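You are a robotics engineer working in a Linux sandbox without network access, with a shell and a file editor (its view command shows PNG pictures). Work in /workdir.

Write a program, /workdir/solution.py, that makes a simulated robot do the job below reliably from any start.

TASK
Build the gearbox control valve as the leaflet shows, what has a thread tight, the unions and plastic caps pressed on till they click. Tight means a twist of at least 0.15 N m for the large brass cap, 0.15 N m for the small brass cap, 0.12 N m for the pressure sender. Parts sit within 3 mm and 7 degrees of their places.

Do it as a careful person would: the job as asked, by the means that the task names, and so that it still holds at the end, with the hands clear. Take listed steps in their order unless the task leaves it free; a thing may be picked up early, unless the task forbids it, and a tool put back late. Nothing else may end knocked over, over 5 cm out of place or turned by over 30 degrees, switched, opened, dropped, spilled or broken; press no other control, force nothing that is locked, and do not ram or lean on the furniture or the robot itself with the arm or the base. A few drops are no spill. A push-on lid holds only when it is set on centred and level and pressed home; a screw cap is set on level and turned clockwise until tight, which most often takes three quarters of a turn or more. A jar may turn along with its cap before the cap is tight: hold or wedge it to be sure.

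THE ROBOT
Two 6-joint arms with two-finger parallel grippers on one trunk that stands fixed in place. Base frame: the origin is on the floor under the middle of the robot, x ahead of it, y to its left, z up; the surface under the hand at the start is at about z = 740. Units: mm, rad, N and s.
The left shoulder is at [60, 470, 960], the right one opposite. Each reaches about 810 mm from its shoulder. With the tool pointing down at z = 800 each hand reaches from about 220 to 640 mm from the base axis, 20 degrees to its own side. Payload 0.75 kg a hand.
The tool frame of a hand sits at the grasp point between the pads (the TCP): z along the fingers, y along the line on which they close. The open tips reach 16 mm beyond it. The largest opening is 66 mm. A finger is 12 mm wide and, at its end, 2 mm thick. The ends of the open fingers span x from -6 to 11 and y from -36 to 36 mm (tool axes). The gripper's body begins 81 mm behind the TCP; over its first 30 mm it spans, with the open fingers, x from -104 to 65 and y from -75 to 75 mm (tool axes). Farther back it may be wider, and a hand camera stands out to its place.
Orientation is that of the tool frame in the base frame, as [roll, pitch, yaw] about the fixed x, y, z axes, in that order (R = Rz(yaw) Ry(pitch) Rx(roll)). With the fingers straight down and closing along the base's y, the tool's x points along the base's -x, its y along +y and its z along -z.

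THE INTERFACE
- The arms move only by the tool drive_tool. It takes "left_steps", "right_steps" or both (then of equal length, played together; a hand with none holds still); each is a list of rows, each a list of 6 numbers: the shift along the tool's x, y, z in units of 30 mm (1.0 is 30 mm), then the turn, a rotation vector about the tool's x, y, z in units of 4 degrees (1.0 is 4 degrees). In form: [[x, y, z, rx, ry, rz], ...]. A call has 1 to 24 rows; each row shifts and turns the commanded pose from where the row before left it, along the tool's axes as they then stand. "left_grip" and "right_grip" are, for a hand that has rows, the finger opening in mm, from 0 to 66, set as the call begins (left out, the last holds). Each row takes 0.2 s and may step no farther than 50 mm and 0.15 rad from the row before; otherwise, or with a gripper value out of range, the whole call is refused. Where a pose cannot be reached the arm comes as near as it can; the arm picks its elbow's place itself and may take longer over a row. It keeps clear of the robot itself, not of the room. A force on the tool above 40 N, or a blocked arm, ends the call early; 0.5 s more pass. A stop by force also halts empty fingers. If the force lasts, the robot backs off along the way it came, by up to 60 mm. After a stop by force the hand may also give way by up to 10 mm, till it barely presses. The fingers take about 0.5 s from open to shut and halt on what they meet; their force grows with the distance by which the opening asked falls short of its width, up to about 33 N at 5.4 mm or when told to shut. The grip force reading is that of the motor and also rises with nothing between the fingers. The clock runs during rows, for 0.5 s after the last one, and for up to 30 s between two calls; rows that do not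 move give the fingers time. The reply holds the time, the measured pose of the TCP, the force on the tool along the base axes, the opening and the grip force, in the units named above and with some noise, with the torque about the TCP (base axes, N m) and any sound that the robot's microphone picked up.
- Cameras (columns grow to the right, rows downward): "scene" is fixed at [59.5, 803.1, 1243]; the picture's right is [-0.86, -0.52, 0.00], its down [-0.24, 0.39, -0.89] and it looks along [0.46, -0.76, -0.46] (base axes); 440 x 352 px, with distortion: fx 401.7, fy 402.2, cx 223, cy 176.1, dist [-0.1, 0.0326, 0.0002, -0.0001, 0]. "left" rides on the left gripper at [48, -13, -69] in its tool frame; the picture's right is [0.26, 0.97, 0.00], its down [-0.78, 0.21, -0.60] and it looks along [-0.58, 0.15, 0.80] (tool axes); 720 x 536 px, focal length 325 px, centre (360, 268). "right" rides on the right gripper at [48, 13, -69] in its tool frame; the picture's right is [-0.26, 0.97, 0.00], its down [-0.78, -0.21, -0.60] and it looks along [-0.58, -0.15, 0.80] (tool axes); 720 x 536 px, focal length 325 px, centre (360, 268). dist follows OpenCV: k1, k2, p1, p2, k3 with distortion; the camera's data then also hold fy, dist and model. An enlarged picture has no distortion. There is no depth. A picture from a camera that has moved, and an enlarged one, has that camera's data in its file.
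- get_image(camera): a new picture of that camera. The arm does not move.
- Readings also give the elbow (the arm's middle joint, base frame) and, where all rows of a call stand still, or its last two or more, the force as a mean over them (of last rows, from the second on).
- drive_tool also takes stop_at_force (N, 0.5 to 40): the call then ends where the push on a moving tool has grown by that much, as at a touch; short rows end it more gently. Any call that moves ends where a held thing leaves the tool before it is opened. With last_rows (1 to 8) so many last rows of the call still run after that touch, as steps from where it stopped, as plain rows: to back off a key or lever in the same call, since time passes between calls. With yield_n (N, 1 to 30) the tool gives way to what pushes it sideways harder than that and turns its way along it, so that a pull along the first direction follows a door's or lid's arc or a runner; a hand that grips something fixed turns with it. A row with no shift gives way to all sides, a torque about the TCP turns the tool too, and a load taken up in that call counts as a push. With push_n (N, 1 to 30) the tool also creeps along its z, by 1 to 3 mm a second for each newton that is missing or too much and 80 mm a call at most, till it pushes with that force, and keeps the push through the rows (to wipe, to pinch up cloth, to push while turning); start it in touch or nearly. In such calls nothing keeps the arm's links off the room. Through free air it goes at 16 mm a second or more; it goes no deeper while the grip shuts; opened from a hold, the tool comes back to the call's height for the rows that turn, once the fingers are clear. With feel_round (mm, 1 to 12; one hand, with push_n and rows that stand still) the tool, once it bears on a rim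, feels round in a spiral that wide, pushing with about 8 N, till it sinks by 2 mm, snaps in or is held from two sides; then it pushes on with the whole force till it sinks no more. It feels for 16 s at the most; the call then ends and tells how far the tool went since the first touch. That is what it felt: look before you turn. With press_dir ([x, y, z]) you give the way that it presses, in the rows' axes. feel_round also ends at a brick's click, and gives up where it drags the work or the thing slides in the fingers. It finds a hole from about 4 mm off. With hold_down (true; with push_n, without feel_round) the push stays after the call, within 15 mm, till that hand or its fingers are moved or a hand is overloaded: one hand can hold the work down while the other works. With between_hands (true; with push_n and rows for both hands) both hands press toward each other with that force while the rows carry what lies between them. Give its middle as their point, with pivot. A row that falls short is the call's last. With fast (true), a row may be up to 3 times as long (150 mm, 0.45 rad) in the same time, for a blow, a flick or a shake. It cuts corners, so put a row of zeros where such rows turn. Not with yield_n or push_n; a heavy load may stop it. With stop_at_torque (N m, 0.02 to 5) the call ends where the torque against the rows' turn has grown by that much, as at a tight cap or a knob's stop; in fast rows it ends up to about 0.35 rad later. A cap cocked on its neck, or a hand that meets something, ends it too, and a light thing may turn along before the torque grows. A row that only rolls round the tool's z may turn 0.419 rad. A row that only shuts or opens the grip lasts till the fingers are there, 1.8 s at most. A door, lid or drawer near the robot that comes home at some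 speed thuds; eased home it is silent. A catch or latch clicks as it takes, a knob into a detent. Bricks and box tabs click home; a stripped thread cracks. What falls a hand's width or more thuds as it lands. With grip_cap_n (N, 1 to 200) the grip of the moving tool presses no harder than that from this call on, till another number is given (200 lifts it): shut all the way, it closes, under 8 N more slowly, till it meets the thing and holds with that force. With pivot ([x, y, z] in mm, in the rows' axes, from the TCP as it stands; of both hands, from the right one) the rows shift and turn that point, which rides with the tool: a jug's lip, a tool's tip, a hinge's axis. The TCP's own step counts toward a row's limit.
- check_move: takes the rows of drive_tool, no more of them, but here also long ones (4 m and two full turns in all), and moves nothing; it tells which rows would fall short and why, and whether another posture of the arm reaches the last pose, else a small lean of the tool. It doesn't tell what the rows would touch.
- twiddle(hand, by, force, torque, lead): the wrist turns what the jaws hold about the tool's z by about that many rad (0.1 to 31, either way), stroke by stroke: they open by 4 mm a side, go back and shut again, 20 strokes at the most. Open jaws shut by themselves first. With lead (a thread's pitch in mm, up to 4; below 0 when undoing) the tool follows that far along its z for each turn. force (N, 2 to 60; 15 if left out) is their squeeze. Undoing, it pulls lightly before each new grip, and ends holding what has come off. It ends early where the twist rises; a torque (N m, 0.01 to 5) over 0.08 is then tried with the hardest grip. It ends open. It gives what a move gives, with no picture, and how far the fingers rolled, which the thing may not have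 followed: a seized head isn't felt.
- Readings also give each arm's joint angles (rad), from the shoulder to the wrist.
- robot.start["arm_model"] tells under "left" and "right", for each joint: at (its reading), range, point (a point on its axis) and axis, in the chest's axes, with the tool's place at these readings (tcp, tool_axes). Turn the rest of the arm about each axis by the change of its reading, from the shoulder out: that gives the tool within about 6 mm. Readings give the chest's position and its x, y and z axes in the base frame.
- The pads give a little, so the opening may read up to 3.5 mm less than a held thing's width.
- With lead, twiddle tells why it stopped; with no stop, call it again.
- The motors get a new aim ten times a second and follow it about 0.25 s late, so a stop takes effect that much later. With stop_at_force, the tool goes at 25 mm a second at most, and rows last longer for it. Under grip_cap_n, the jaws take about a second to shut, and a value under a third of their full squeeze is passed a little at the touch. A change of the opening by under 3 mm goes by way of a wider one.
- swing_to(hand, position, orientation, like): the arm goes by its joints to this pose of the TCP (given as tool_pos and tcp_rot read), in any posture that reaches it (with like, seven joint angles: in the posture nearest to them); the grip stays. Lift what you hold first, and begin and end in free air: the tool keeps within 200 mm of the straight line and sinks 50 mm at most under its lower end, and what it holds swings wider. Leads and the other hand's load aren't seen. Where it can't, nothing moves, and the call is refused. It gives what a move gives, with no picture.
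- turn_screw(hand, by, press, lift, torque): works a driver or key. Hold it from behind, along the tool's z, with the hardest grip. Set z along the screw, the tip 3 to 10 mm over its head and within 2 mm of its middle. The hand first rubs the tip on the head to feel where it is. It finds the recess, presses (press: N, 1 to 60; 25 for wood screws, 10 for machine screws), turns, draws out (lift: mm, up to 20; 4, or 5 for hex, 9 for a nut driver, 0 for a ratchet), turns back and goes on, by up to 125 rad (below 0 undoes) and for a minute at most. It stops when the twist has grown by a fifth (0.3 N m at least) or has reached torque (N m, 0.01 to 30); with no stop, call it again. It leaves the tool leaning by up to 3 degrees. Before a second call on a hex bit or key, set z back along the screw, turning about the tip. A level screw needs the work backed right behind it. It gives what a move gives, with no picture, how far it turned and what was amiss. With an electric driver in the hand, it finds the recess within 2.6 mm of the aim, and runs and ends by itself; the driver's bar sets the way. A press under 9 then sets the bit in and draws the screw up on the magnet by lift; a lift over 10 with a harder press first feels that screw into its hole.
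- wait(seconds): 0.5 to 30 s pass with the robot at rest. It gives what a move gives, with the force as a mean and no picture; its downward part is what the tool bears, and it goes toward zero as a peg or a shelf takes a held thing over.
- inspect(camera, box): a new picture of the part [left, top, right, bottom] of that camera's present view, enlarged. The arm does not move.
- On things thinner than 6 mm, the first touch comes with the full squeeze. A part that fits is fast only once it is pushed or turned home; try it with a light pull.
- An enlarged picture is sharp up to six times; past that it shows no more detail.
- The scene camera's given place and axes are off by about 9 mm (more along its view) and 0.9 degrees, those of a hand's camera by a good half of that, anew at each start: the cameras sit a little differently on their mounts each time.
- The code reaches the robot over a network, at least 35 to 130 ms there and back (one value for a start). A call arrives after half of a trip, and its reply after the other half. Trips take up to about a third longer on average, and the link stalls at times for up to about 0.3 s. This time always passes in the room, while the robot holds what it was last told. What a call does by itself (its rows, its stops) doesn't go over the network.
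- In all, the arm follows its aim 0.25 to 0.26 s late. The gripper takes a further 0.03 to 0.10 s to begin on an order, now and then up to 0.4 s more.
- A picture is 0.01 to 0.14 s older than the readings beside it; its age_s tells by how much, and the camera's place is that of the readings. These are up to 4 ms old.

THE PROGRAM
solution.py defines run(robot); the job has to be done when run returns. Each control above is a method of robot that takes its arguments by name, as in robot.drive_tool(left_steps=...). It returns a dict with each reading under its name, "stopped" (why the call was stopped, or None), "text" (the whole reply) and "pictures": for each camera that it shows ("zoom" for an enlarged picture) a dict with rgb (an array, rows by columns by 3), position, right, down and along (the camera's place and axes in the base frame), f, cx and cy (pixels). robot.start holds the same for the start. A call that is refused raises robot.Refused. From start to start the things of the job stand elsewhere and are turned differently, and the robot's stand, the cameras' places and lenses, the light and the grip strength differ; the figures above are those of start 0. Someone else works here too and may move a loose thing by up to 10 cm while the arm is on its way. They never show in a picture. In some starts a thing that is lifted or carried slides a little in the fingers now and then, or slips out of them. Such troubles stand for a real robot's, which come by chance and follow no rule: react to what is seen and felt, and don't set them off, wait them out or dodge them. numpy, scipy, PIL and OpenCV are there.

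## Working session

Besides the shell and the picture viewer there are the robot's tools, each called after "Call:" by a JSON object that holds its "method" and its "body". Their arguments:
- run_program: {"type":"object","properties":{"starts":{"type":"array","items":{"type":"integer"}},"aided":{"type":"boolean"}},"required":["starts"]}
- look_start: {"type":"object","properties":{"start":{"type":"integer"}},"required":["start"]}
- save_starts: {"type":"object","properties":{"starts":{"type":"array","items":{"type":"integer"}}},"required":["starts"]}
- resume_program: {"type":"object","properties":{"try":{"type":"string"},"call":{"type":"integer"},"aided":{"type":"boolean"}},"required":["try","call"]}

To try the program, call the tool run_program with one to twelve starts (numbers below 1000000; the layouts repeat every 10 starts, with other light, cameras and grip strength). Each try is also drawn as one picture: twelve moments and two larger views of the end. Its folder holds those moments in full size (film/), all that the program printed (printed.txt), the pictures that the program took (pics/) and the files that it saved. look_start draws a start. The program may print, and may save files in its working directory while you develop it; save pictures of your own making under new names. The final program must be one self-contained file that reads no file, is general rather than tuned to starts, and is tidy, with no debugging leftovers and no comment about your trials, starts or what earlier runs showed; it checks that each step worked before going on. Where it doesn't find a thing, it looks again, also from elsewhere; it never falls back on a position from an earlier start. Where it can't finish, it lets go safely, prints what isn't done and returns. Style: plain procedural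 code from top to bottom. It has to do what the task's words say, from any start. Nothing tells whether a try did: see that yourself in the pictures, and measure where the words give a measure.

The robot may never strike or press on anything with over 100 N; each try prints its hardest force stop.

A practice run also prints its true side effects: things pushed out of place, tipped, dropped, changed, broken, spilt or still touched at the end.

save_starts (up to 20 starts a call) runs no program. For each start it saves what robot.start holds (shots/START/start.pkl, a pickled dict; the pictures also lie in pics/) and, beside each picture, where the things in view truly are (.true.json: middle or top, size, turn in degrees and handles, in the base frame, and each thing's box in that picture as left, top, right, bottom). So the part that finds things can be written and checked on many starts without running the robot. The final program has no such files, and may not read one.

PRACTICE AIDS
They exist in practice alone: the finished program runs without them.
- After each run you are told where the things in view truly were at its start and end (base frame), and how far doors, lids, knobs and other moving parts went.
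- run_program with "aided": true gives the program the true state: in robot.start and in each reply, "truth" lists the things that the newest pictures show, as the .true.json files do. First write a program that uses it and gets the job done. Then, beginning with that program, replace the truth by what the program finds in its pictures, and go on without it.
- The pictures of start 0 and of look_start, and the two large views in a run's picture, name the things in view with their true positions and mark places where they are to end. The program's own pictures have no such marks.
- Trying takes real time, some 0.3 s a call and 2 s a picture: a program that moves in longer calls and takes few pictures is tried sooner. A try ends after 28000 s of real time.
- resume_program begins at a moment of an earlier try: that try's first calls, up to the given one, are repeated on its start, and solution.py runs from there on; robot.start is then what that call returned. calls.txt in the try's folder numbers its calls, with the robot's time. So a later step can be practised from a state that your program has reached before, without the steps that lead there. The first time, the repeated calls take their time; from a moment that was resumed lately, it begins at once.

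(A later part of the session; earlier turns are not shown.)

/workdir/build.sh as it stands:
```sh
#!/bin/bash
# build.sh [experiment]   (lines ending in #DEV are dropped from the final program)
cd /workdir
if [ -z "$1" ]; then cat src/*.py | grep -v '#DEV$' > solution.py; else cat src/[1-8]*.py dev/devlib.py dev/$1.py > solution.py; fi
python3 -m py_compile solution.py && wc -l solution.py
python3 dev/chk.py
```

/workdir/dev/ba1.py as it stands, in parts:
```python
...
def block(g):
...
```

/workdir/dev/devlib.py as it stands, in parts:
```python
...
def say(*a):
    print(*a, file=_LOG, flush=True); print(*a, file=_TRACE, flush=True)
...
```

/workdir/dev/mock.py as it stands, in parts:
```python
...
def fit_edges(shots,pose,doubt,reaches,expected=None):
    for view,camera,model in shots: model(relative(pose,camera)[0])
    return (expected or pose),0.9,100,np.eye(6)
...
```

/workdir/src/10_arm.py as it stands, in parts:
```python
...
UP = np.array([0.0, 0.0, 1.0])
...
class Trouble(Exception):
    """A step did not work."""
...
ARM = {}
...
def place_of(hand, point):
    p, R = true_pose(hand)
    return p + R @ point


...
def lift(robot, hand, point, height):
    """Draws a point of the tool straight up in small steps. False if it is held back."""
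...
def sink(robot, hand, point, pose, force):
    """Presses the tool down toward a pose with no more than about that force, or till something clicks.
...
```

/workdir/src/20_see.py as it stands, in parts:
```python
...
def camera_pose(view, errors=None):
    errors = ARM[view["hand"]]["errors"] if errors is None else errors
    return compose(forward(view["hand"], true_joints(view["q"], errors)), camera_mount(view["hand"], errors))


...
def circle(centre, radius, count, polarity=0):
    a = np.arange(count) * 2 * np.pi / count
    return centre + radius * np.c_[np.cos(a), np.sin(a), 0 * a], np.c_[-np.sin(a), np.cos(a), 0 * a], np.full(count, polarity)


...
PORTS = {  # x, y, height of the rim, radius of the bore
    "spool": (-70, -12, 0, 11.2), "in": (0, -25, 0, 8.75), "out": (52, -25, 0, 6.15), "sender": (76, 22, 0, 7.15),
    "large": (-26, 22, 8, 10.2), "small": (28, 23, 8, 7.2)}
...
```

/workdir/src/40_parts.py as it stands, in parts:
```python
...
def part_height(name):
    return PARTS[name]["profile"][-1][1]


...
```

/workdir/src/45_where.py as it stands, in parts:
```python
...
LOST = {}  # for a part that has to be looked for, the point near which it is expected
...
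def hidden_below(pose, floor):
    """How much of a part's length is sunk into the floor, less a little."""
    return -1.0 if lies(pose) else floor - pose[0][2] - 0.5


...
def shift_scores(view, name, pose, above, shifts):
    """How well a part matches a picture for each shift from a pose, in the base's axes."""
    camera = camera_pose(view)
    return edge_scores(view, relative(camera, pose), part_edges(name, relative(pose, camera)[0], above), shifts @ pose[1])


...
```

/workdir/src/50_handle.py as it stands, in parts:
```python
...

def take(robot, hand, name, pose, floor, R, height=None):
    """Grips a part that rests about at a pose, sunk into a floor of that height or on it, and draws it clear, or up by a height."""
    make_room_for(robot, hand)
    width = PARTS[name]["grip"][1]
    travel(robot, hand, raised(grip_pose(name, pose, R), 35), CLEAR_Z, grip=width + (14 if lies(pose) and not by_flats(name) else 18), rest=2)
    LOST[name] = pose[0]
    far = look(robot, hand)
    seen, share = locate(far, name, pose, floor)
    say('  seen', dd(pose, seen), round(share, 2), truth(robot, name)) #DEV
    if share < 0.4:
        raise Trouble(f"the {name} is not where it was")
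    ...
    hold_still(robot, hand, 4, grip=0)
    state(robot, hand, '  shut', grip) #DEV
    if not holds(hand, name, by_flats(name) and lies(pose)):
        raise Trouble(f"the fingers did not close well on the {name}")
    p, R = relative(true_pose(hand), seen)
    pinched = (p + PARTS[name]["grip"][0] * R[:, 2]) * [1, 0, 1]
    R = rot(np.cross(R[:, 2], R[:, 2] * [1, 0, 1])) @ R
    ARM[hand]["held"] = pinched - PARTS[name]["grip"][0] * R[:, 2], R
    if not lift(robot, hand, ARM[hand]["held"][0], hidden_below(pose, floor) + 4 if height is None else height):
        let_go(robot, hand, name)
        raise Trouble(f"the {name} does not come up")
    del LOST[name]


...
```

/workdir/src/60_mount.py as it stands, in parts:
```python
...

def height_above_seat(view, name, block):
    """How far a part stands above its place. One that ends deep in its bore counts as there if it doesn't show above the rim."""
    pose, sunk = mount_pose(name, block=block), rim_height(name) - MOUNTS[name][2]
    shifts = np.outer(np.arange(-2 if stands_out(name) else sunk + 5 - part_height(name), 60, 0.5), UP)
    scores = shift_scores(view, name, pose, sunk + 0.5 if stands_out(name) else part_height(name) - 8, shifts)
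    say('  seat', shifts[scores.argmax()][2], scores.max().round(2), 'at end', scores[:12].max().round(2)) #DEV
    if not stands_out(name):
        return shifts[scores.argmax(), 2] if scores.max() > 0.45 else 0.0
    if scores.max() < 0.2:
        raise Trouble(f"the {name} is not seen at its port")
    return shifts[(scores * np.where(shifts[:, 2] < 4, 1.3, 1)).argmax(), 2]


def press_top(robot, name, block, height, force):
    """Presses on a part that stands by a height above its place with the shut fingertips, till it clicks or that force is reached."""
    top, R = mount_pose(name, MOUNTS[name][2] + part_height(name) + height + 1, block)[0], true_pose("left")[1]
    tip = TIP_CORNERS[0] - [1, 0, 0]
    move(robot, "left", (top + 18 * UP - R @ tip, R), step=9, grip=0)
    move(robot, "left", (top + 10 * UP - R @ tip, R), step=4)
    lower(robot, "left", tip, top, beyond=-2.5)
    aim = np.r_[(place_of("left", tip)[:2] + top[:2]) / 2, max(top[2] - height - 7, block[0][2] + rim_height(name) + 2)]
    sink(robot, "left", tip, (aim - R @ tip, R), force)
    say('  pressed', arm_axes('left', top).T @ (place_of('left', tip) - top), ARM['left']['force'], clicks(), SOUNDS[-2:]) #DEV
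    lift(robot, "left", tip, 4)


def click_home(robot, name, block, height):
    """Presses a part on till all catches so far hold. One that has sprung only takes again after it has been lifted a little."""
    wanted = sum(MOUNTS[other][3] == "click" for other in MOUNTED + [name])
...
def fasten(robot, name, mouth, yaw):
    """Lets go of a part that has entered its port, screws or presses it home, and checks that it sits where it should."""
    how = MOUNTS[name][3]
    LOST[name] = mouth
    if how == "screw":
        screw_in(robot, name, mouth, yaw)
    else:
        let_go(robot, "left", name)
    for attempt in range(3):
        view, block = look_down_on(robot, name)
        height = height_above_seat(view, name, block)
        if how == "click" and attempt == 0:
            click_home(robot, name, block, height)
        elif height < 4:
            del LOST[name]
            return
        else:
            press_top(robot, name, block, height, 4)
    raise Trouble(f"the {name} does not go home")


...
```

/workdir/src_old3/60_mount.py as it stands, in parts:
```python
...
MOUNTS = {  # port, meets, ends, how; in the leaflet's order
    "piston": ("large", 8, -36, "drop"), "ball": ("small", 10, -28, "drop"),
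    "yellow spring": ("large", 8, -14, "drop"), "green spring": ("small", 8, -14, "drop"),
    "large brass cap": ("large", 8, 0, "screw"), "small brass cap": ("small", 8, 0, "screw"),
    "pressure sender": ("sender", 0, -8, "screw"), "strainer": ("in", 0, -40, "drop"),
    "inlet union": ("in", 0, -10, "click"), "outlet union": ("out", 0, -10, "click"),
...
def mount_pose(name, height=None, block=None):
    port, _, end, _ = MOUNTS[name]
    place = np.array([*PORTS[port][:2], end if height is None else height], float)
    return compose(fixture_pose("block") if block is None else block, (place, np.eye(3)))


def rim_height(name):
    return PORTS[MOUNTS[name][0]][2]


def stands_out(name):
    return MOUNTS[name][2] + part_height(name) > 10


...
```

```bash
cd /workdir && python3 - <<'EOF'
s=open('src/60_mount.py').read()
old=s[s.index('def height_above_seat'):s.index('def press_top')]
new='''def height_above_seat(view, name, block):
    """How far a part stands above its place. One that ends deep in its bore counts as there if the rim is in plain view."""
    pose, sunk = mount_pose(name, block=block), rim_height(name) - MOUNTS[name][2]
    if not stands_out(name):
        *middle, radius = PORTS[MOUNTS[name][0]]
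        shots = [(view, camera_pose(view), lambda eye: circle(np.array(middle), radius, 40, 1))]
        if fit_edges(shots, block, [0.3, 0.3, 0.3, 0.001, 0.001, 0.001], (2, 2))[1] > 0.56:
            return 0.0
    shifts = np.outer(np.arange(-2 if stands_out(name) else sunk + 5 - part_height(name), 60, 0.5), UP)
    scores = shift_scores(view, name, pose, sunk + 0.5 if stands_out(name) else part_height(name) - 8, shifts)
    say('  seat', shifts[scores.argmax()][2], scores.max().round(2), 'at end', scores[:12].max().round(2)) #DEV
    if scores.max() < 0.22:
        raise Trouble(f"the {name} is not seen at its port")
    return shifts[(scores * np.where(shifts[:, 2] < 4, 1.3, 1)).argmax(), 2]


'''
s=s.replace(old,new)
s=s.replace('''    """Presses on a part that stands by a height above its place with the shut fingertips, till it clicks or that force is reached."""''','''    """Presses on a part that stands by a height above its place with the shut fingertips, till it clicks or that force is reached.
    True if they came down to the rim of its port."""''')
s=s.replace('''    aim = np.r_[(place_of("left", tip)[:2] + top[:2]) / 2, max(top[2] - height - 7, block[0][2] + rim_height(name) + 2)]
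    sink(robot, "left", tip, (aim - R @ tip, R), force)
''','''    rim = block[0][2] + rim_height(name)
    aim = np.r_[(place_of("left", tip)[:2] + top[:2]) / 2, max(top[2] - height - 7, rim + 2)]
    reached = aim[2] + sink(robot, "left", tip, (aim - R @ tip, R), force)
''')
s=s.replace('''    lift(robot, "left", tip, 4)


def click_home''','''    lift(robot, "left", tip, 4)
    return reached < rim + 3.5


def click_home''')
s=s.replace('''        elif height < 4:
            del LOST[name]
            return
        else:
            press_top(robot, name, block, height, 4)
''','''        elif height < 4 or press_top(robot, name, block, height, 4) and not stands_out(name):
            del LOST[name]
            return
''')
open('src/60_mount.py','w').write(s)
EOF
sed -n '/^def height_above_seat/,/^def mount/p' src/60_mount.py | head -90
```

```text
def height_above_seat(view, name, block):
    """How far a part stands above its place. One that ends deep in its bore counts as there if the rim is in plain view."""
    pose, sunk = mount_pose(name, block=block), rim_height(name) - MOUNTS[name][2]
    if not stands_out(name):
        *middle, radius = PORTS[MOUNTS[name][0]]
        shots = [(view, camera_pose(view), lambda eye: circle(np.array(middle), radius, 40, 1))]
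        if fit_edges(shots, block, [0.3, 0.3, 0.3, 0.001, 0.001, 0.001], (2, 2))[1] > 0.56:
            return 0.0
    shifts = np.outer(np.arange(-2 if stands_out(name) else sunk + 5 - part_height(name), 60, 0.5), UP)
    scores = shift_scores(view, name, pose, sunk + 0.5 if stands_out(name) else part_height(name) - 8, shifts)
    say('  seat', shifts[scores.argmax()][2], scores.max().round(2), 'at end', scores[:12].max().round(2)) #DEV
    if scores.max() < 0.22:
        raise Trouble(f"the {name} is not seen at its port")
    return shifts[(scores * np.where(shifts[:, 2] < 4, 1.3, 1)).argmax(), 2]


def press_top(robot, name, block, height, force):
    """Presses on a part that stands by a height above its place with the shut fingertips, till it clicks or that force is reached.
    True if they came down to the rim of its port."""
    top, R = mount_pose(name, MOUNTS[name][2] + part_height(name) + height + 1, block)[0], true_pose("left")[1]
    tip = TIP_CORNERS[0] - [1, 0, 0]
    move(robot, "left", (top + 18 * UP - R @ tip, R), step=9, grip=0)
    move(robot, "left", (top + 10 * UP - R @ tip, R), step=4)
    lower(robot, "left", tip, top, beyond=-2.5)
    rim = block[0][2] + rim_height(name)
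    aim = np.r_[(place_of("left", tip)[:2] + top[:2]) / 2, max(top[2] - height - 7, rim + 2)]
    reached = aim[2] + sink(robot, "left", tip, (aim - R @ tip, R), force)
    say('  pressed', arm_axes('left', top).T @ (place_of('left', tip) - top), ARM['left']['force'], clicks(), SOUNDS[-2:]) #DEV
    lift(robot, "left", tip, 4)
    return reached < rim + 3.5


def click_home(robot, name, block, height):
    """Presses a part on till all catches so far hold. One that has sprung only takes again after it has been lifted a little."""
    wanted = sum(MOUNTS[other][3] == "click" for other in MOUNTED + [name])
    R = true_pose("left")[1]
    for force in (12, 14, 16, 18, 20, 20, 20, 20, 20):
        if clicks() >= wanted:
            return
        heard = len(SOUNDS)
        press_top(robot, name, block, height, force)
        height = 1.0
        if clicks() < wanted and (SOUNDS[-1].endswith("pop") if len(SOUNDS) > heard else force > 12):
            pose = mount_pose(name, block=block)
            take(robot, "left", name, pose, max(pose[0][2], block[0][2]), R, height=2.5)
            let_go(robot, "left", name)
            view, block = look_down_on(robot, name)
            height = height_above_seat(view, name, block)
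    if clicks() < wanted:
        raise Trouble(f"the {name} does not click")


def fasten(robot, name, mouth, yaw):
    """Lets go of a part that has entered its port, screws or presses it home, and checks that it sits where it should."""
    how = MOUNTS[name][3]
    LOST[name] = mouth
    if how == "screw":
        screw_in(robot, name, mouth, yaw)
    else:
        let_go(robot, "left", name)
    for attempt in range(3):
        view, block = look_down_on(robot, name)
        height = height_above_seat(view, name, block)
        if how == "click" and attempt == 0:
            click_home(robot, name, block, height)
        elif height < 4 or press_top(robot, name, block, height, 4) and not stands_out(name):
            del LOST[name]
            return
    raise Trouble(f"the {name} does not go home")


def mount(robot, name):
```

```bash
cd /workdir && for r in runs/021_* runs/022_*; do echo -n "${r: -2}: "; awk '/^==/{p=$2" "$3} /heard|Heard|sound/{ if (match($0,/(snap|pop|click|thud|crack)[a-z, ]*/)) printf "[%s %s %s] ", p, $2, substr($0,RSTART,RLENGTH)}' $r/dev.txt | sed 's/ union//g; s/ dust//g; s/ cap//g' | cut -c1-420; echo; done
```

```text
10: 
11: 
12: 
13: 
14: 
15: 
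16: 
17: 
18: 
19: 
20: [inlet 712 snap] [outlet 789 snap] [yellow 874 snap] [blue 938 snap] [blue 939 pop] 

21: [inlet 865 snap] [yellow 987 snap] 

22: [inlet 713 snap] [outlet 779 snap] [yellow 870 snap] [blue 937 snap] 

23: [inlet 901 snap] [outlet 969 snap] [yellow 1024 pop] [yellow 1038 snap] [yellow 1048 snap] [yellow 1057 pop] [blue 1138 pop] [blue 1155 snap] [blue 1170 snap] [black 1346 snap] 

24: [inlet 777 snap] [outlet 842 snap] [yellow 910 snap] [blue 972 snap] [blue 979 pop] [black 1183 snap] 

25: [inlet 741 snap] [outlet 805 snap] [yellow 870 snap] [blue 969 snap, pop] [black 1168 snap] 

26: [inlet 1159 snap] [outlet 1235 snap] [yellow 1304 snap] [blue 1407 snap] [black 1605 snap] 

27: [inlet 847 snap] [outlet 925 snap] [yellow 994 snap] [blue 1045 pop] [blue 1050 snap] [blue 1051 pop] [blue 1063 snap] [blue 1064 snap] [black 1218 snap] 

28: [inlet 1035 snap] [yellow 1160 snap] [black 1366 snap] 

29: [inlet 952 snap] [outlet 1017 snap] [yellow 1091 snap] [yellow 1093 pop] [blue 1206 snap] [black 1369 snap] 
```

```bash
cd /workdir && python3 - <<'EOF'
s=open('src/60_mount.py').read()
old=s[s.index('def height_above_seat'):s.index('def press_top')]
new='''def bore_shows(view, name, block):
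    *middle, radius = PORTS[MOUNTS[name][0]]
    shots = [(view, camera_pose(view), lambda eye: circle(np.array(middle), radius, 40, 1))]
    return fit_edges(shots, block, [0.3, 0.3, 0.3, 0.001, 0.001, 0.001], (2, 2))[1] > 0.56


def height_above_seat(view, name, block):
    """How far a part stands above its place. One that ends deep in its bore counts as there if it doesn't stick out."""
    pose, sunk = mount_pose(name, block=block), rim_height(name) - MOUNTS[name][2]
    shifts = np.outer(np.arange(-2 if stands_out(name) else sunk + 5 - part_height(name), 60, 0.5), UP)
    scores = shift_scores(view, name, pose, sunk + 0.5 if stands_out(name) else part_height(name) - 8, shifts)
    say('  seat', shifts[scores.argmax()][2], scores.max().round(2), 'at end', scores[:12].max().round(2)) #DEV
    if not stands_out(name) and (scores.max() < 0.4 or bore_shows(view, name, block)):
        return 0.0
    if scores.max() < 0.22:
        raise Trouble(f"the {name} is not seen at its port")
    return shifts[(scores * np.where(shifts[:, 2] < 4, 1.3, 1)).argmax(), 2]


'''
s=s.replace(old,new)
s=s.replace('''            take(robot, "left", name, pose, max(pose[0][2], block[0][2]), R, height=2.5)
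''','''            grip_part(robot, "left", name, pose, max(pose[0][2], block[0][2]), R)
            lift(robot, "left", ARM["left"]["held"][0], 2.5)
''')
open('src/60_mount.py','w').write(s)
s=open('src/50_handle.py').read()
s=s.replace('''def take(robot, hand, name, pose, floor, R, height=None):
    """Grips a part that rests about at a pose, sunk into a floor of that height or on it, and draws it clear, or up by a height."""
''','''def grip_part(robot, hand, name, pose, floor, R):
    """Grips a part that rests about at a pose, on a floor of that height or sunk into it, with the tool turned as R."""
''')
s=s.replace('''    if not lift(robot, hand, ARM[hand]["held"][0], hidden_below(pose, floor) + 4 if height is None else height):
''','''

def take(robot, hand, name, pose, floor, R):
    """Grips a part and draws it clear of its floor."""
    grip_part(robot, hand, name, pose, floor, R)
    if not lift(robot, hand, ARM[hand]["held"][0], hidden_below(pose, floor) + 4):
''')
open('src/50_handle.py','w').write(s)
EOF
python3 dev/mock.py 021_start12 2>&1 | tail -5 | cut -c1-600; ./build.sh e14
```

```text
  File "/workdir/dev/mock.py", line 7, in <module>
    L=pickle.load(open(run_+'/log.pkl','rb')); restore(run_+'/ck_survey.pkl')
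                                               ~~~~~~~^^^^^^^^^^^^^^^^^^^^^^^
  File "<string>", line 1720, in restore
FileNotFoundError: [Errno 2] No such file or directory: '/workdir/runs/021_start12/ck_survey.pkl'
1768 solution.py
```

```bash
cd /workdir && python3 dev/mock.py 022_start27 2>&1 | tail -5 | cut -c1-600; nproc; free -g | head -2
```

```text
piston 28 26; ball 53 48; yellow spring 87 80; green spring 120 111; large brass cap 331 226; small brass cap 552 345; pressure sender 836 521; strainer 868 550; inlet union 945 617; outlet union 1054 720; yellow dust cap 1127 784; blue dust cap 1201 849; spool 1237 883; lever 1269 913; black cap 1308 951; 
2
               total        used        free      shared  buff/cache   available
Mem:               3           0           3           0           0           3
```

Call:
{"method": "run_program", "body": {"starts": [30,31,32,33,34,35,36,37,38,39], "aided": true}}

```text
start 30: the program ran to its end; ended at 1617 s after 1056 calls; force stops 0; side effects: none; picture: runs/023_start30/film.png
truly, at the start (base frame, mm): valve block middle [495.0, 119.0, 774.0], turned -105.0 degrees; selector spool middle [579.0, 439.0, 774.0], turned -100.0 degrees; red selector lever middle [487.0, 455.0, 764.0], turned -100.0 degrees; bronze piston middle [556.0, 309.0, 769.0], turned -100.0 degrees; steel ball middle [426.0, 332.0, 772.0], turned -100.0 degrees; yellow spring middle [503.0, 386.0, 761.0], turned -100.0 degrees; green spring middle [491.0, 321.0, 761.0], turned -100.0 degrees; oil strainer middle [438.0, 397.0, 772.0], turned -100.0 degrees; large brass cap middle [576.0, -106.0, 770.0], turned -101.0 degrees; small brass cap middle [564.0, -171.0, 770.0], turned -101.0 degrees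; pressure sender middle [552.0, -236.0, 768.0], turned -101.0 degrees; brass inlet union middle [512.0, -94.0, 765.0], turned -101.0 degrees; steel outlet union middle [499.0, -159.0, 765.0], turned -101.0 degrees; yellow dust cap middle [447.0, -82.0, 767.0], turned -101.0 degrees; blue dust cap middle [435.0, -146.0, 767.0], turned -101.0 degrees; black lever cap middle [568.0, 374.0, 766.0], turned -100.0 degrees
truly, at the end (base frame, mm): valve block middle [495.0, 119.0, 774.0], turned -105.0 degrees; selector spool middle [502.0, 189.0, 793.0], turned -133.0 degrees; red selector lever middle [475.0, 198.0, 806.0], turned -106.0 degrees; large brass cap middle [523.0, 138.0, 808.0], turned -35.0 degrees; small brass cap middle [510.0, 86.0, 808.0], turned -40.0 degrees; pressure sender middle [496.0, 40.0, 806.0], turned -52.0 degrees; brass inlet union middle [471.0, 126.0, 802.0], turned -59.0 degrees; steel outlet union middle [457.0, 75.0, 802.0], turned -61.0 degrees; yellow dust cap middle [471.0, 126.0, 813.0], turned -65.0 degrees; blue dust cap middle [457.0, 75.0, 813.0], turned -66.0 degrees; black lever cap middle [502.0, 189.0, 821.0], turned -118.0 degrees; valve parts board middle [502.0, 386.0, 753.0], turned -100.0 degrees; orange towel middle [530.0, -391.0, 761.0]; fittings board middle [500.0, -159.0, 749.0], turned -101.0 degrees; grey boot sock middle [497.0, -553.0, 769.0]; shallow grey crate middle [560.0, -560.0, 762.0], turned -90.0 degrees
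Mishap: the large brass cap is not where it was.

start 31: the program ran to its end; ended at 1818 s after 1206 calls; force stops 0; side effects: none; picture: runs/023_start31/film.png
truly, at the start (base frame, mm): valve block middle [528.0, 122.0, 774.0], turned -117.0 degrees; selector spool middle [585.0, 429.0, 774.0], turned -91.0 degrees; red selector lever middle [491.0, 431.0, 764.0], turned -91.0 degrees; bronze piston middle [582.0, 297.0, 769.0], turned -91.0 degrees; steel ball middle [450.0, 300.0, 772.0], turned -91.0 degrees; yellow spring middle [518.0, 364.0, 761.0], turned -91.0 degrees; green spring middle [516.0, 298.0, 761.0], turned -91.0 degrees; oil strainer middle [452.0, 366.0, 772.0], turned -91.0 degrees; large brass cap middle [590.0, -96.0, 770.0], turned -102.0 degrees; small brass cap middle [577.0, -161.0, 770.0], turned -102.0 degrees; pressure sender middle [563.0, -225.0, 768.0], turned -102.0 degrees; brass inlet union middle [526.0, -82.0, 765.0], turned -102.0 degrees; steel outlet union middle [512.0, -147.0, 765.0], turned -102.0 degrees; yellow dust cap middle [461.0, -69.0, 767.0], turned -102.0 degrees; blue dust cap middle [448.0, -134.0, 767.0], turned -102.0 degrees; black lever cap middle [584.0, 363.0, 766.0], turned -91.0 degrees
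truly, at the end (base frame, mm): valve block middle [526.0, 122.0, 774.0], turned -119.0 degrees; selector spool middle [549.0, 189.0, 793.0], turned -114.0 degrees; red selector lever middle [525.0, 202.0, 806.0], turned -120.0 degrees; large brass cap middle [558.0, 134.0, 808.0], turned -36.0 degrees; small brass cap middle [532.0, 86.0, 808.0], turned -39.0 degrees; pressure sender middle [508.0, 45.0, 806.0], turned -47.0 degrees; brass inlet union middle [504.0, 134.0, 802.0], turned -56.0 degrees; steel outlet union middle [479.0, 89.0, 802.0], turned -58.0 degrees; yellow dust cap middle [504.0, 134.0, 813.0], turned -62.0 degrees; blue dust cap middle [479.0, 89.0, 813.0], turned -66.0 degrees; black lever cap middle [549.0, 189.0, 821.0], turned -108.0 degrees; valve parts board middle [518.0, 364.0, 753.0], turned -91.0 degrees; orange towel middle [530.0, -391.0, 761.0]; fittings board middle [511.0, -148.0, 749.0], turned -102.0 degrees; grey boot sock middle [497.0, -553.0, 769.0]; shallow grey crate middle [560.0, -560.0, 762.0], turned -90.0 degrees
Mishap: the pressure sender does not go in.

start 32: the program ran to its end; ended at 1548 s after 1027 calls; force stops 0; side effects: none; picture: runs/023_start32/film.png
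truly, at the start (base frame, mm): valve block middle [520.0, 111.0, 774.0], turned -125.0 degrees; selector spool middle [602.0, 443.0, 774.0], turned -84.0 degrees; red selector lever middle [508.0, 434.0, 764.0], turned -84.0 degrees; bronze piston middle [615.0, 311.0, 769.0], turned -84.0 degrees; steel ball middle [483.0, 299.0, 772.0], turned -84.0 degrees; yellow spring middle [543.0, 371.0, 761.0], turned -84.0 degrees; green spring middle [549.0, 305.0, 761.0], turned -84.0 degrees; oil strainer middle [477.0, 364.0, 772.0], turned -84.0 degrees; large brass cap middle [564.0, -90.0, 770.0], turned -90.0 degrees; small brass cap middle [564.0, -156.0, 770.0], turned -90.0 degrees; pressure sender middle [564.0, -222.0, 768.0], turned -90.0 degrees; brass inlet union middle [498.0, -90.0, 765.0], turned -90.0 degrees; steel outlet union middle [498.0, -156.0, 765.0], turned -90.0 degrees; yellow dust cap middle [432.0, -90.0, 767.0], turned -90.0 degrees; blue dust cap middle [432.0, -156.0, 767.0], turned -90.0 degrees; black lever cap middle [608.0, 377.0, 766.0], turned -84.0 degrees
truly, at the end (base frame, mm): valve block middle [519.0, 111.0, 774.0], turned -126.0 degrees; selector spool middle [550.0, 175.0, 793.0], turned -108.0 degrees; red selector lever middle [527.0, 192.0, 806.0], turned -126.0 degrees; large brass cap middle [552.0, 120.0, 808.0], turned -36.0 degrees; small brass cap middle [522.0, 75.0, 808.0], turned -42.0 degrees; pressure sender middle [493.0, 37.0, 806.0], turned -43.0 degrees; brass inlet union middle [499.0, 126.0, 802.0], turned -51.0 degrees; steel outlet union middle [469.0, 83.0, 802.0], turned -55.0 degrees; yellow dust cap middle [499.0, 126.0, 813.0], turned -54.0 degrees; blue dust cap middle [469.0, 83.0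, 813.0], turned -57.0 degrees; black lever cap middle [550.0, 175.0, 821.0], turned -107.0 degrees; orange towel middle [530.0, -391.0, 761.0]; fittings board middle [496.0, -157.0, 749.0], turned -90.0 degrees; valve parts board middle [543.0, 371.0, 753.0], turned -84.0 degrees; grey boot sock middle [497.0, -553.0, 769.0]; shallow grey crate middle [560.0, -560.0, 762.0], turned -90.0 degrees
Mishap: the piston is not where it was.

start 33: the program ran to its end; ended at 842 s after 299 calls; force stops 0; side effects: none; picture: runs/023_start33/film.png
truly, at the start (base frame, mm): valve block middle [490.0, 103.0, 774.0], turned -81.0 degrees; selector spool middle [614.0, 418.0, 774.0], turned -110.0 degrees; red selector lever middle [526.0, 450.0, 764.0], turned -110.0 degrees; bronze piston middle [568.0, 294.0, 769.0], turned -110.0 degrees; steel ball middle [444.0, 339.0, 772.0], turned -110.0 degrees; yellow spring middle [529.0, 379.0, 761.0], turned -110.0 degrees; green spring middle [506.0, 317.0, 761.0], turned -110.0 degrees; oil strainer middle [467.0, 401.0, 772.0], turned -110.0 degrees; large brass cap middle [572.0, -93.0, 770.0], turned -91.0 degrees; small brass cap middle [571.0, -159.0, 770.0], turned -91.0 degrees; pressure sender middle [570.0, -225.0, 768.0], turned -91.0 degrees; brass inlet union middle [506.0, -92.0, 765.0], turned -91.0 degrees; steel outlet union middle [505.0, -158.0, 765.0], turned -91.0 degrees; yellow dust cap middle [440.0, -91.0, 767.0], turned -91.0 degrees; blue dust cap middle [439.0, -157.0, 767.0], turned -91.0 degrees; black lever cap middle [591.0, 356.0, 766.0], turned -110.0 degrees
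truly, at the end (base frame, mm): valve block middle [490.0, 103.0, 774.0], turned -81.0 degrees; selector spool middle [614.0, 418.0, 774.0], turned -110.0 degrees; red selector lever middle [526.0, 450.0, 764.0], turned -110.0 degrees; yellow spring middle [507.0, 132.0, 798.0], turned -136.0 degrees; green spring middle [517.0, 79.0, 798.0], turned -134.0 degrees; oil strainer middle [467.0, 401.0, 772.0], turned -110.0 degrees; large brass cap middle [372.0, 72.0, 752.0], turned 10.0 degrees; small brass cap middle [571.0, -159.0, 770.0], turned -91.0 degrees; pressure sender middle [570.0, -225.0, 768.0], turned -91.0 degrees; brass inlet union middle [506.0, -92.0, 765.0], turned -91.0 degrees; steel outlet union middle [505.0, -158.0, 765.0], turned -91.0 degrees; yellow dust cap middle [440.0, -91.0, 767.0], turned -91.0 degrees; blue dust cap middle [439.0, -157.0, 767.0], turned -91.0 degrees; black lever cap middle [591.0, 356.0, 766.0], turned -110.0 degrees; orange towel middle [530.0, -391.0, 761.0]; valve parts board middle [529.0, 379.0, 753.0], turned -110.0 degrees
Mishap: the left arm was stopped: stopped in row 10 (left hand): the held thing left the tool; the commanded pose is now the measured one.
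Mishap: the large brass cap is not where it was.
Mishap: the large brass cap is not where it was.
Mishap: the large brass cap is not where it was.
Mishap: the large brass cap is not where it was.
Mishap: the large brass cap is not where it was.
GAVE UP the large brass cap could not be mounted

start 34: the program ran to its end; ended at 1623 s after 1135 calls; force stops 0; side effects: none; picture: runs/023_start34/film.png
truly, at the start (base frame, mm): valve block middle [565.0, 104.0, 774.0], turned -94.0 degrees; selector spool middle [582.0, 443.0, 774.0], turned -100.0 degrees; red selector lever middle [490.0, 459.0, 764.0], turned -100.0 degrees; bronze piston middle [560.0, 313.0, 769.0], turned -100.0 degrees; steel ball middle [430.0, 335.0, 772.0], turned -100.0 degrees; yellow spring middle [506.0, 389.0, 761.0], turned -100.0 degrees; green spring middle [495.0, 324.0, 761.0], turned -100.0 degrees; oil strainer middle [441.0, 400.0, 772.0], turned -100.0 degrees; large brass cap middle [598.0, -81.0, 770.0], turned -88.0 degrees; small brass cap middle [600.0, -147.0, 770.0], turned -88.0 degrees; pressure sender middle [603.0, -213.0, 768.0], turned -88.0 degrees; brass inlet union middle [532.0, -83.0, 765.0], turned -88.0 degrees; steel outlet union middle [535.0, -149.0, 765.0], turned -88.0 degrees; yellow dust cap middle [466.0, -85.0, 767.0], turned -88.0 degrees; blue dust cap middle [469.0, -151.0, 767.0], turned -88.0 degrees; black lever cap middle [571.0, 378.0, 766.0], turned -100.0 degrees
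truly, at the end (base frame, mm): valve block middle [565.0, 105.0, 774.0], turned -94.0 degrees; selector spool middle [558.0, 176.0, 793.0], turned -132.0 degrees; red selector lever middle [530.0, 178.0, 806.0], turned -94.0 degrees; large brass cap middle [589.0, 129.0, 808.0], turned -92.0 degrees; small brass cap middle [586.0, 75.0, 808.0], turned -37.0 degrees; pressure sender middle [582.0, 27.0, 806.0], turned -14.0 degrees; brass inlet union middle [540.0, 106.0, 802.0], turned -49.0 degrees; steel outlet union middle [537.0, 55.0, 802.0], turned -43.0 degrees; yellow dust cap middle [540.0, 106.0, 813.0], turned -48.0 degrees; blue dust cap middle [537.0, 55.0, 813.0], turned -42.0 degrees; black lever cap middle [558.0, 176.0, 821.0], turned -120.0 degrees; valve parts board middle [507.0, 390.0, 753.0], turned -99.0 degrees; orange towel middle [530.0, -391.0, 761.0]; fittings board middle [534.0, -150.0, 749.0], turned -88.0 degrees; grey boot sock middle [497.0, -553.0, 769.0]; shallow grey crate middle [560.0, -560.0, 762.0], turned -90.0 degrees

start 35: the program ran to its end; ended at 2409 s after 1172 calls; force stops 0; side effects: none; picture: runs/023_start35/film.png
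truly, at the start (base frame, mm): valve block middle [499.0, 114.0, 774.0], turned -80.0 degrees; selector spool middle [569.0, 436.0, 774.0], turned -94.0 degrees; red selector lever middle [476.0, 443.0, 764.0], turned -94.0 degrees; bronze piston middle [560.0, 305.0, 769.0], turned -94.0 degrees; steel ball middle [428.0, 314.0, 772.0], turned -94.0 degrees; yellow spring middle [499.0, 375.0, 761.0], turned -94.0 degrees; green spring middle [494.0, 309.0, 761.0], turned -94.0 degrees; oil strainer middle [433.0, 380.0, 772.0], turned -94.0 degrees; large brass cap middle [579.0, -82.0, 770.0], turned -91.0 degrees; small brass cap middle [578.0, -148.0, 770.0], turned -91.0 degrees; pressure sender middle [576.0, -214.0, 768.0], turned -91.0 degrees; brass inlet union middle [513.0, -80.0, 765.0], turned -91.0 degrees; steel outlet union middle [512.0, -146.0, 765.0], turned -91.0 degrees; yellow dust cap middle [447.0, -79.0, 767.0], turned -91.0 degrees; blue dust cap middle [446.0, -145.0, 767.0], turned -91.0 degrees; black lever cap middle [565.0, 370.0, 766.0], turned -94.0 degrees
truly, at the end (base frame, mm): valve block middle [499.0, 115.0, 774.0], turned -79.0 degrees; selector spool middle [474.0, 181.0, 793.0], turned -129.0 degrees; red selector lever middle [447.0, 177.0, 806.0], turned -82.0 degrees; large brass cap middle [516.0, 145.0, 808.0], turned -37.0 degrees; small brass cap middle [527.0, 92.0, 808.0], turned -40.0 degrees; pressure sender middle [535.0, 44.0, 806.0], turned -42.0 degrees; brass inlet union middle [475.0, 110.0, 802.0], turned -55.0 degrees; steel outlet union middle [484.0, 59.0, 802.0], turned -56.0 degrees; yellow dust cap middle [475.0, 110.0, 813.0], turned -58.0 degrees; blue dust cap middle [484.0, 59.0, 813.0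], turned -54.0 degrees; black lever cap middle [474.0, 181.0, 821.0], turned -118.0 degrees; valve parts board middle [499.0, 375.0, 753.0], turned -94.0 degrees; orange towel middle [530.0, -391.0, 761.0]; fittings board middle [510.0, -148.0, 749.0], turned -92.0 degrees; grey boot sock middle [497.0, -553.0, 769.0]; shallow grey crate middle [560.0, -560.0, 762.0], turned -90.0 degrees
Mishap: the piston is not where it was.
Mishap: the left arm was stopped: stopped in row 9 (left hand): the held thing left the tool; the commanded pose is now the measured one.
Mishap: the left arm was stopped: stopped in row 12 (left hand): the held thing left the tool; the commanded pose is now the measured one.
Mishap: the inlet union is not where it was.
Mishap: the inlet union is not where it was.
Mishap: the inlet union is not where it was.

start 36: the program ran to its end; ended at 1519 s after 1048 calls; force stops 0; side effects: none; picture: runs/023_start36/film.png
truly, at the start (base frame, mm): valve block middle [548.0, 110.0, 774.0], turned -66.0 degrees; selector spool middle [565.0, 475.0, 774.0], turned -88.0 degrees; red selector lever middle [471.0, 471.0, 764.0], turned -88.0 degrees; bronze piston middle [570.0, 343.0, 769.0], turned -88.0 degrees; steel ball middle [438.0, 338.0, 772.0], turned -88.0 degrees; yellow spring middle [502.0, 406.0, 761.0], turned -88.0 degrees; green spring middle [504.0, 340.0, 761.0], turned -88.0 degrees; oil strainer middle [436.0, 404.0, 772.0], turned -88.0 degrees; large brass cap middle [583.0, -93.0, 770.0], turned -98.0 degrees; small brass cap middle [573.0, -159.0, 770.0], turned -98.0 degrees; pressure sender middle [564.0, -224.0, 768.0], turned -98.0 degrees; brass inlet union middle [518.0, -84.0, 765.0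], turned -98.0 degrees; steel outlet union middle [508.0, -149.0, 765.0], turned -98.0 degrees; yellow dust cap middle [452.0, -75.0, 767.0], turned -98.0 degrees; blue dust cap middle [443.0, -140.0, 767.0], turned -98.0 degrees; black lever cap middle [568.0, 409.0, 766.0], turned -88.0 degrees
truly, at the end (base frame, mm): valve block middle [549.0, 110.0, 774.0], turned -65.0 degrees; selector spool middle [509.0, 169.0, 793.0], turned -119.0 degrees; red selector lever middle [483.0, 157.0, 806.0], turned -65.0 degrees; large brass cap middle [558.0, 143.0, 808.0], turned -33.0 degrees; small brass cap middle [581.0, 94.0, 808.0], turned -36.0 degrees; pressure sender middle [600.0, 50.0, 806.0], turned -26.0 degrees; brass inlet union middle [526.0, 100.0, 802.0], turned -51.0 degrees; steel outlet union middle [548.0, 52.0, 802.0], turned -54.0 degrees; yellow dust cap middle [526.0, 100.0, 813.0], turned -48.0 degrees; blue dust cap middle [548.0, 52.0, 813.0], turned -59.0 degrees; black lever cap middle [509.0, 169.0, 821.0], turned -111.0 degrees; valve parts board middle [502.0, 406.0, 753.0], turned -88.0 degrees; orange towel middle [530.0, -391.0, 761.0]; fittings board middle [509.0, -149.0, 749.0], turned -98.0 degrees; grey boot sock middle [497.0, -553.0, 769.0]; shallow grey crate middle [560.0, -560.0, 762.0], turned -90.0 degrees

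start 37: the program ran to its end; ended at 3889 s after 3170 calls; force stops 0; side effects: none; picture: runs/023_start37/film.png
truly, at the start (base frame, mm): valve block middle [546.0, 48.0, 774.0], turned -98.0 degrees; selector spool middle [618.0, 385.0, 774.0], turned -84.0 degrees; red selector lever middle [525.0, 375.0, 764.0], turned -84.0 degrees; bronze piston middle [632.0, 254.0, 769.0], turned -84.0 degrees; steel ball middle [501.0, 240.0, 772.0], turned -84.0 degrees; yellow spring middle [559.0, 312.0, 761.0], turned -84.0 degrees; green spring middle [566.0, 247.0, 761.0], turned -84.0 degrees; oil strainer middle [494.0, 305.0, 772.0], turned -84.0 degrees; large brass cap middle [608.0, -150.0, 770.0], turned -98.0 degrees; small brass cap middle [599.0, -215.0, 770.0], turned -98.0 degrees; pressure sender middle [591.0, -281.0, 768.0], turned -98.0 degrees; brass inlet union middle [543.0, -141.0, 765.0], turned -98.0 degrees; steel outlet union middle [534.0, -206.0, 765.0], turned -98.0 degrees; yellow dust cap middle [478.0, -132.0, 767.0], turned -98.0 degrees; blue dust cap middle [469.0, -197.0, 767.0], turned -98.0 degrees; black lever cap middle [625.0, 319.0, 766.0], turned -84.0 degrees
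truly, at the end (base frame, mm): valve block middle [545.0, 48.0, 774.0], turned -98.0 degrees; selector spool middle [616.0, 384.0, 774.0], turned -83.0 degrees; red selector lever middle [523.0, 374.0, 764.0], turned -84.0 degrees; large brass cap middle [571.0, 71.0, 808.0], turned -38.0 degrees; small brass cap middle [564.0, 17.0, 808.0], turned 18.0 degrees; pressure sender middle [556.0, -30.0, 806.0], turned -17.0 degrees; brass inlet union middle [520.0, 52.0, 802.0], turned -54.0 degrees; steel outlet union middle [513.0, 1.0, 803.0], turned -46.0 degrees; yellow dust cap middle [520.0, 52.0, 813.0], turned -59.0 degrees; blue dust cap middle [513.0, 1.0, 814.0], turned -46.0 degrees; black lever cap middle [623.0, 318.0, 766.0], turned -84.0 degrees; fittings board middle [533.0, -207.0, 749.0], turned -98.0 degrees; valve parts board middle [557.0, 311.0, 753.0], turned -84.0 degrees; orange towel middle [580.0, -441.0, 761.0]; grey boot sock middle [547.0, -603.0, 769.0]; shallow grey crate middle [610.0, -610.0, 762.0], turned -90.0 degrees
Mishap: the blue dust cap does not click.
Mishap: the blue dust cap does not click.
Mishap: the blue dust cap does not click.
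Mishap: the blue dust cap does not click.
Mishap: the blue dust cap does not click.
Mishap: the blue dust cap does not click.
GAVE UP the blue dust cap could not be mounted

start 38: the program ran to its end; ended at 3958 s after 3238 calls; force stops 0; side effects: none; picture: runs/023_start38/film.png
truly, at the start (base frame, mm): valve block middle [582.0, 89.0, 774.0], turned -101.0 degrees; selector spool middle [576.0, 438.0, 774.0], turned -92.0 degrees; red selector lever middle [482.0, 441.0, 764.0], turned -92.0 degrees; bronze piston middle [572.0, 307.0, 769.0], turned -92.0 degrees; steel ball middle [440.0, 311.0, 772.0], turned -92.0 degrees; yellow spring middle [508.0, 375.0, 761.0], turned -92.0 degrees; green spring middle [506.0, 309.0, 761.0], turned -92.0 degrees; oil strainer middle [442.0, 377.0, 772.0], turned -92.0 degrees; large brass cap middle [591.0, -94.0, 770.0], turned -91.0 degrees; small brass cap middle [590.0, -160.0, 770.0], turned -91.0 degrees; pressure sender middle [590.0, -226.0, 768.0], turned -91.0 degrees; brass inlet union middle [525.0, -93.0, 765.0], turned -91.0 degrees; steel outlet union middle [524.0, -159.0, 765.0], turned -91.0 degrees; yellow dust cap middle [459.0, -92.0, 767.0], turned -91.0 degrees; blue dust cap middle [458.0, -158.0, 767.0], turned -91.0 degrees; black lever cap middle [574.0, 373.0, 766.0], turned -92.0 degrees
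truly, at the end (base frame, mm): valve block middle [581.0, 90.0, 774.0], turned -101.0 degrees; selector spool middle [572.0, 436.0, 774.0], turned -93.0 degrees; red selector lever middle [478.0, 439.0, 764.0], turned -92.0 degrees; large brass cap middle [608.0, 111.0, 808.0], turned -35.0 degrees; small brass cap middle [599.0, 58.0, 808.0], turned -97.0 degrees; pressure sender middle [589.0, 11.0, 806.0], turned -12.0 degrees; brass inlet union middle [557.0, 94.0, 802.0], turned -50.0 degrees; steel outlet union middle [547.0, 43.0, 803.0], turned -41.0 degrees; yellow dust cap middle [557.0, 94.0, 813.0], turned -49.0 degrees; blue dust cap middle [547.0, 43.0, 814.0], turned -41.0 degrees; black lever cap middle [570.0, 371.0, 766.0], turned -92.0 degrees; valve parts board middle [504.0, 372.0, 753.0], turned -92.0 degrees; orange towel middle [530.0, -391.0, 761.0]; fittings board middle [524.0, -159.0, 749.0], turned -90.0 degrees; grey boot sock middle [497.0, -553.0, 769.0]; shallow grey crate middle [560.0, -560.0, 762.0], turned -90.0 degrees
Mishap: the blue dust cap does not click.
Mishap: the blue dust cap does not click.
Mishap: the blue dust cap does not click.
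Mishap: the blue dust cap does not click.
Mishap: the blue dust cap does not click.
Mishap: the blue dust cap does not click.
GAVE UP the blue dust cap could not be mounted

start 39: the program ran to its end; ended at 1686 s after 1093 calls; force stops 0; side effects: none; picture: runs/023_start39/film.png
truly, at the start (base frame, mm): valve block middle [568.0, 114.0, 774.0], turned -80.0 degrees; selector spool middle [580.0, 434.0, 774.0], turned -85.0 degrees; red selector lever middle [487.0, 425.0, 764.0], turned -85.0 degrees; bronze piston middle [592.0, 302.0, 769.0], turned -85.0 degrees; steel ball middle [461.0, 290.0, 772.0], turned -85.0 degrees; yellow spring middle [521.0, 362.0, 761.0], turned -85.0 degrees; green spring middle [527.0, 296.0, 761.0], turned -85.0 degrees; oil strainer middle [455.0, 356.0, 772.0], turned -85.0 degrees; large brass cap middle [577.0, -81.0, 770.0], turned -91.0 degrees; small brass cap middle [575.0, -147.0, 770.0], turned -91.0 degrees; pressure sender middle [573.0, -213.0, 768.0], turned -91.0 degrees; brass inlet union middle [511.0, -79.0, 765.0], turned -91.0 degrees; steel outlet union middle [509.0, -145.0, 765.0], turned -91.0 degrees; yellow dust cap middle [445.0, -78.0, 767.0], turned -91.0 degrees; blue dust cap middle [443.0, -144.0, 767.0], turned -91.0 degrees; black lever cap middle [586.0, 368.0, 766.0], turned -85.0 degrees
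truly, at the end (base frame, mm): valve block middle [567.0, 115.0, 774.0], turned -80.0 degrees; selector spool middle [543.0, 182.0, 793.0], turned -108.0 degrees; red selector lever middle [516.0, 176.0, 806.0], turned -79.0 degrees; large brass cap middle [584.0, 144.0, 808.0], turned -33.0 degrees; small brass cap middle [595.0, 91.0, 808.0], turned -36.0 degrees; pressure sender middle [603.0, 44.0, 806.0], turned -15.0 degrees; brass inlet union middle [543.0, 110.0, 802.0], turned -52.0 degrees; steel outlet union middle [552.0, 59.0, 802.0], turned -52.0 degrees; yellow dust cap middle [543.0, 110.0, 814.0], turned -54.0 degrees; blue dust cap middle [552.0, 59.0, 813.0], turned -50.0 degrees; black lever cap middle [543.0, 182.0, 821.0], turned -100.0 degrees; valve parts board middle [521.0, 362.0, 753.0], turned -85.0 degrees; orange towel middle [530.0, -391.0, 761.0]; fittings board middle [509.0, -145.0, 749.0], turned -91.0 degrees; grey boot sock middle [497.0, -553.0, 769.0]; shallow grey crate middle [560.0, -560.0, 762.0], turned -90.0 degrees
```

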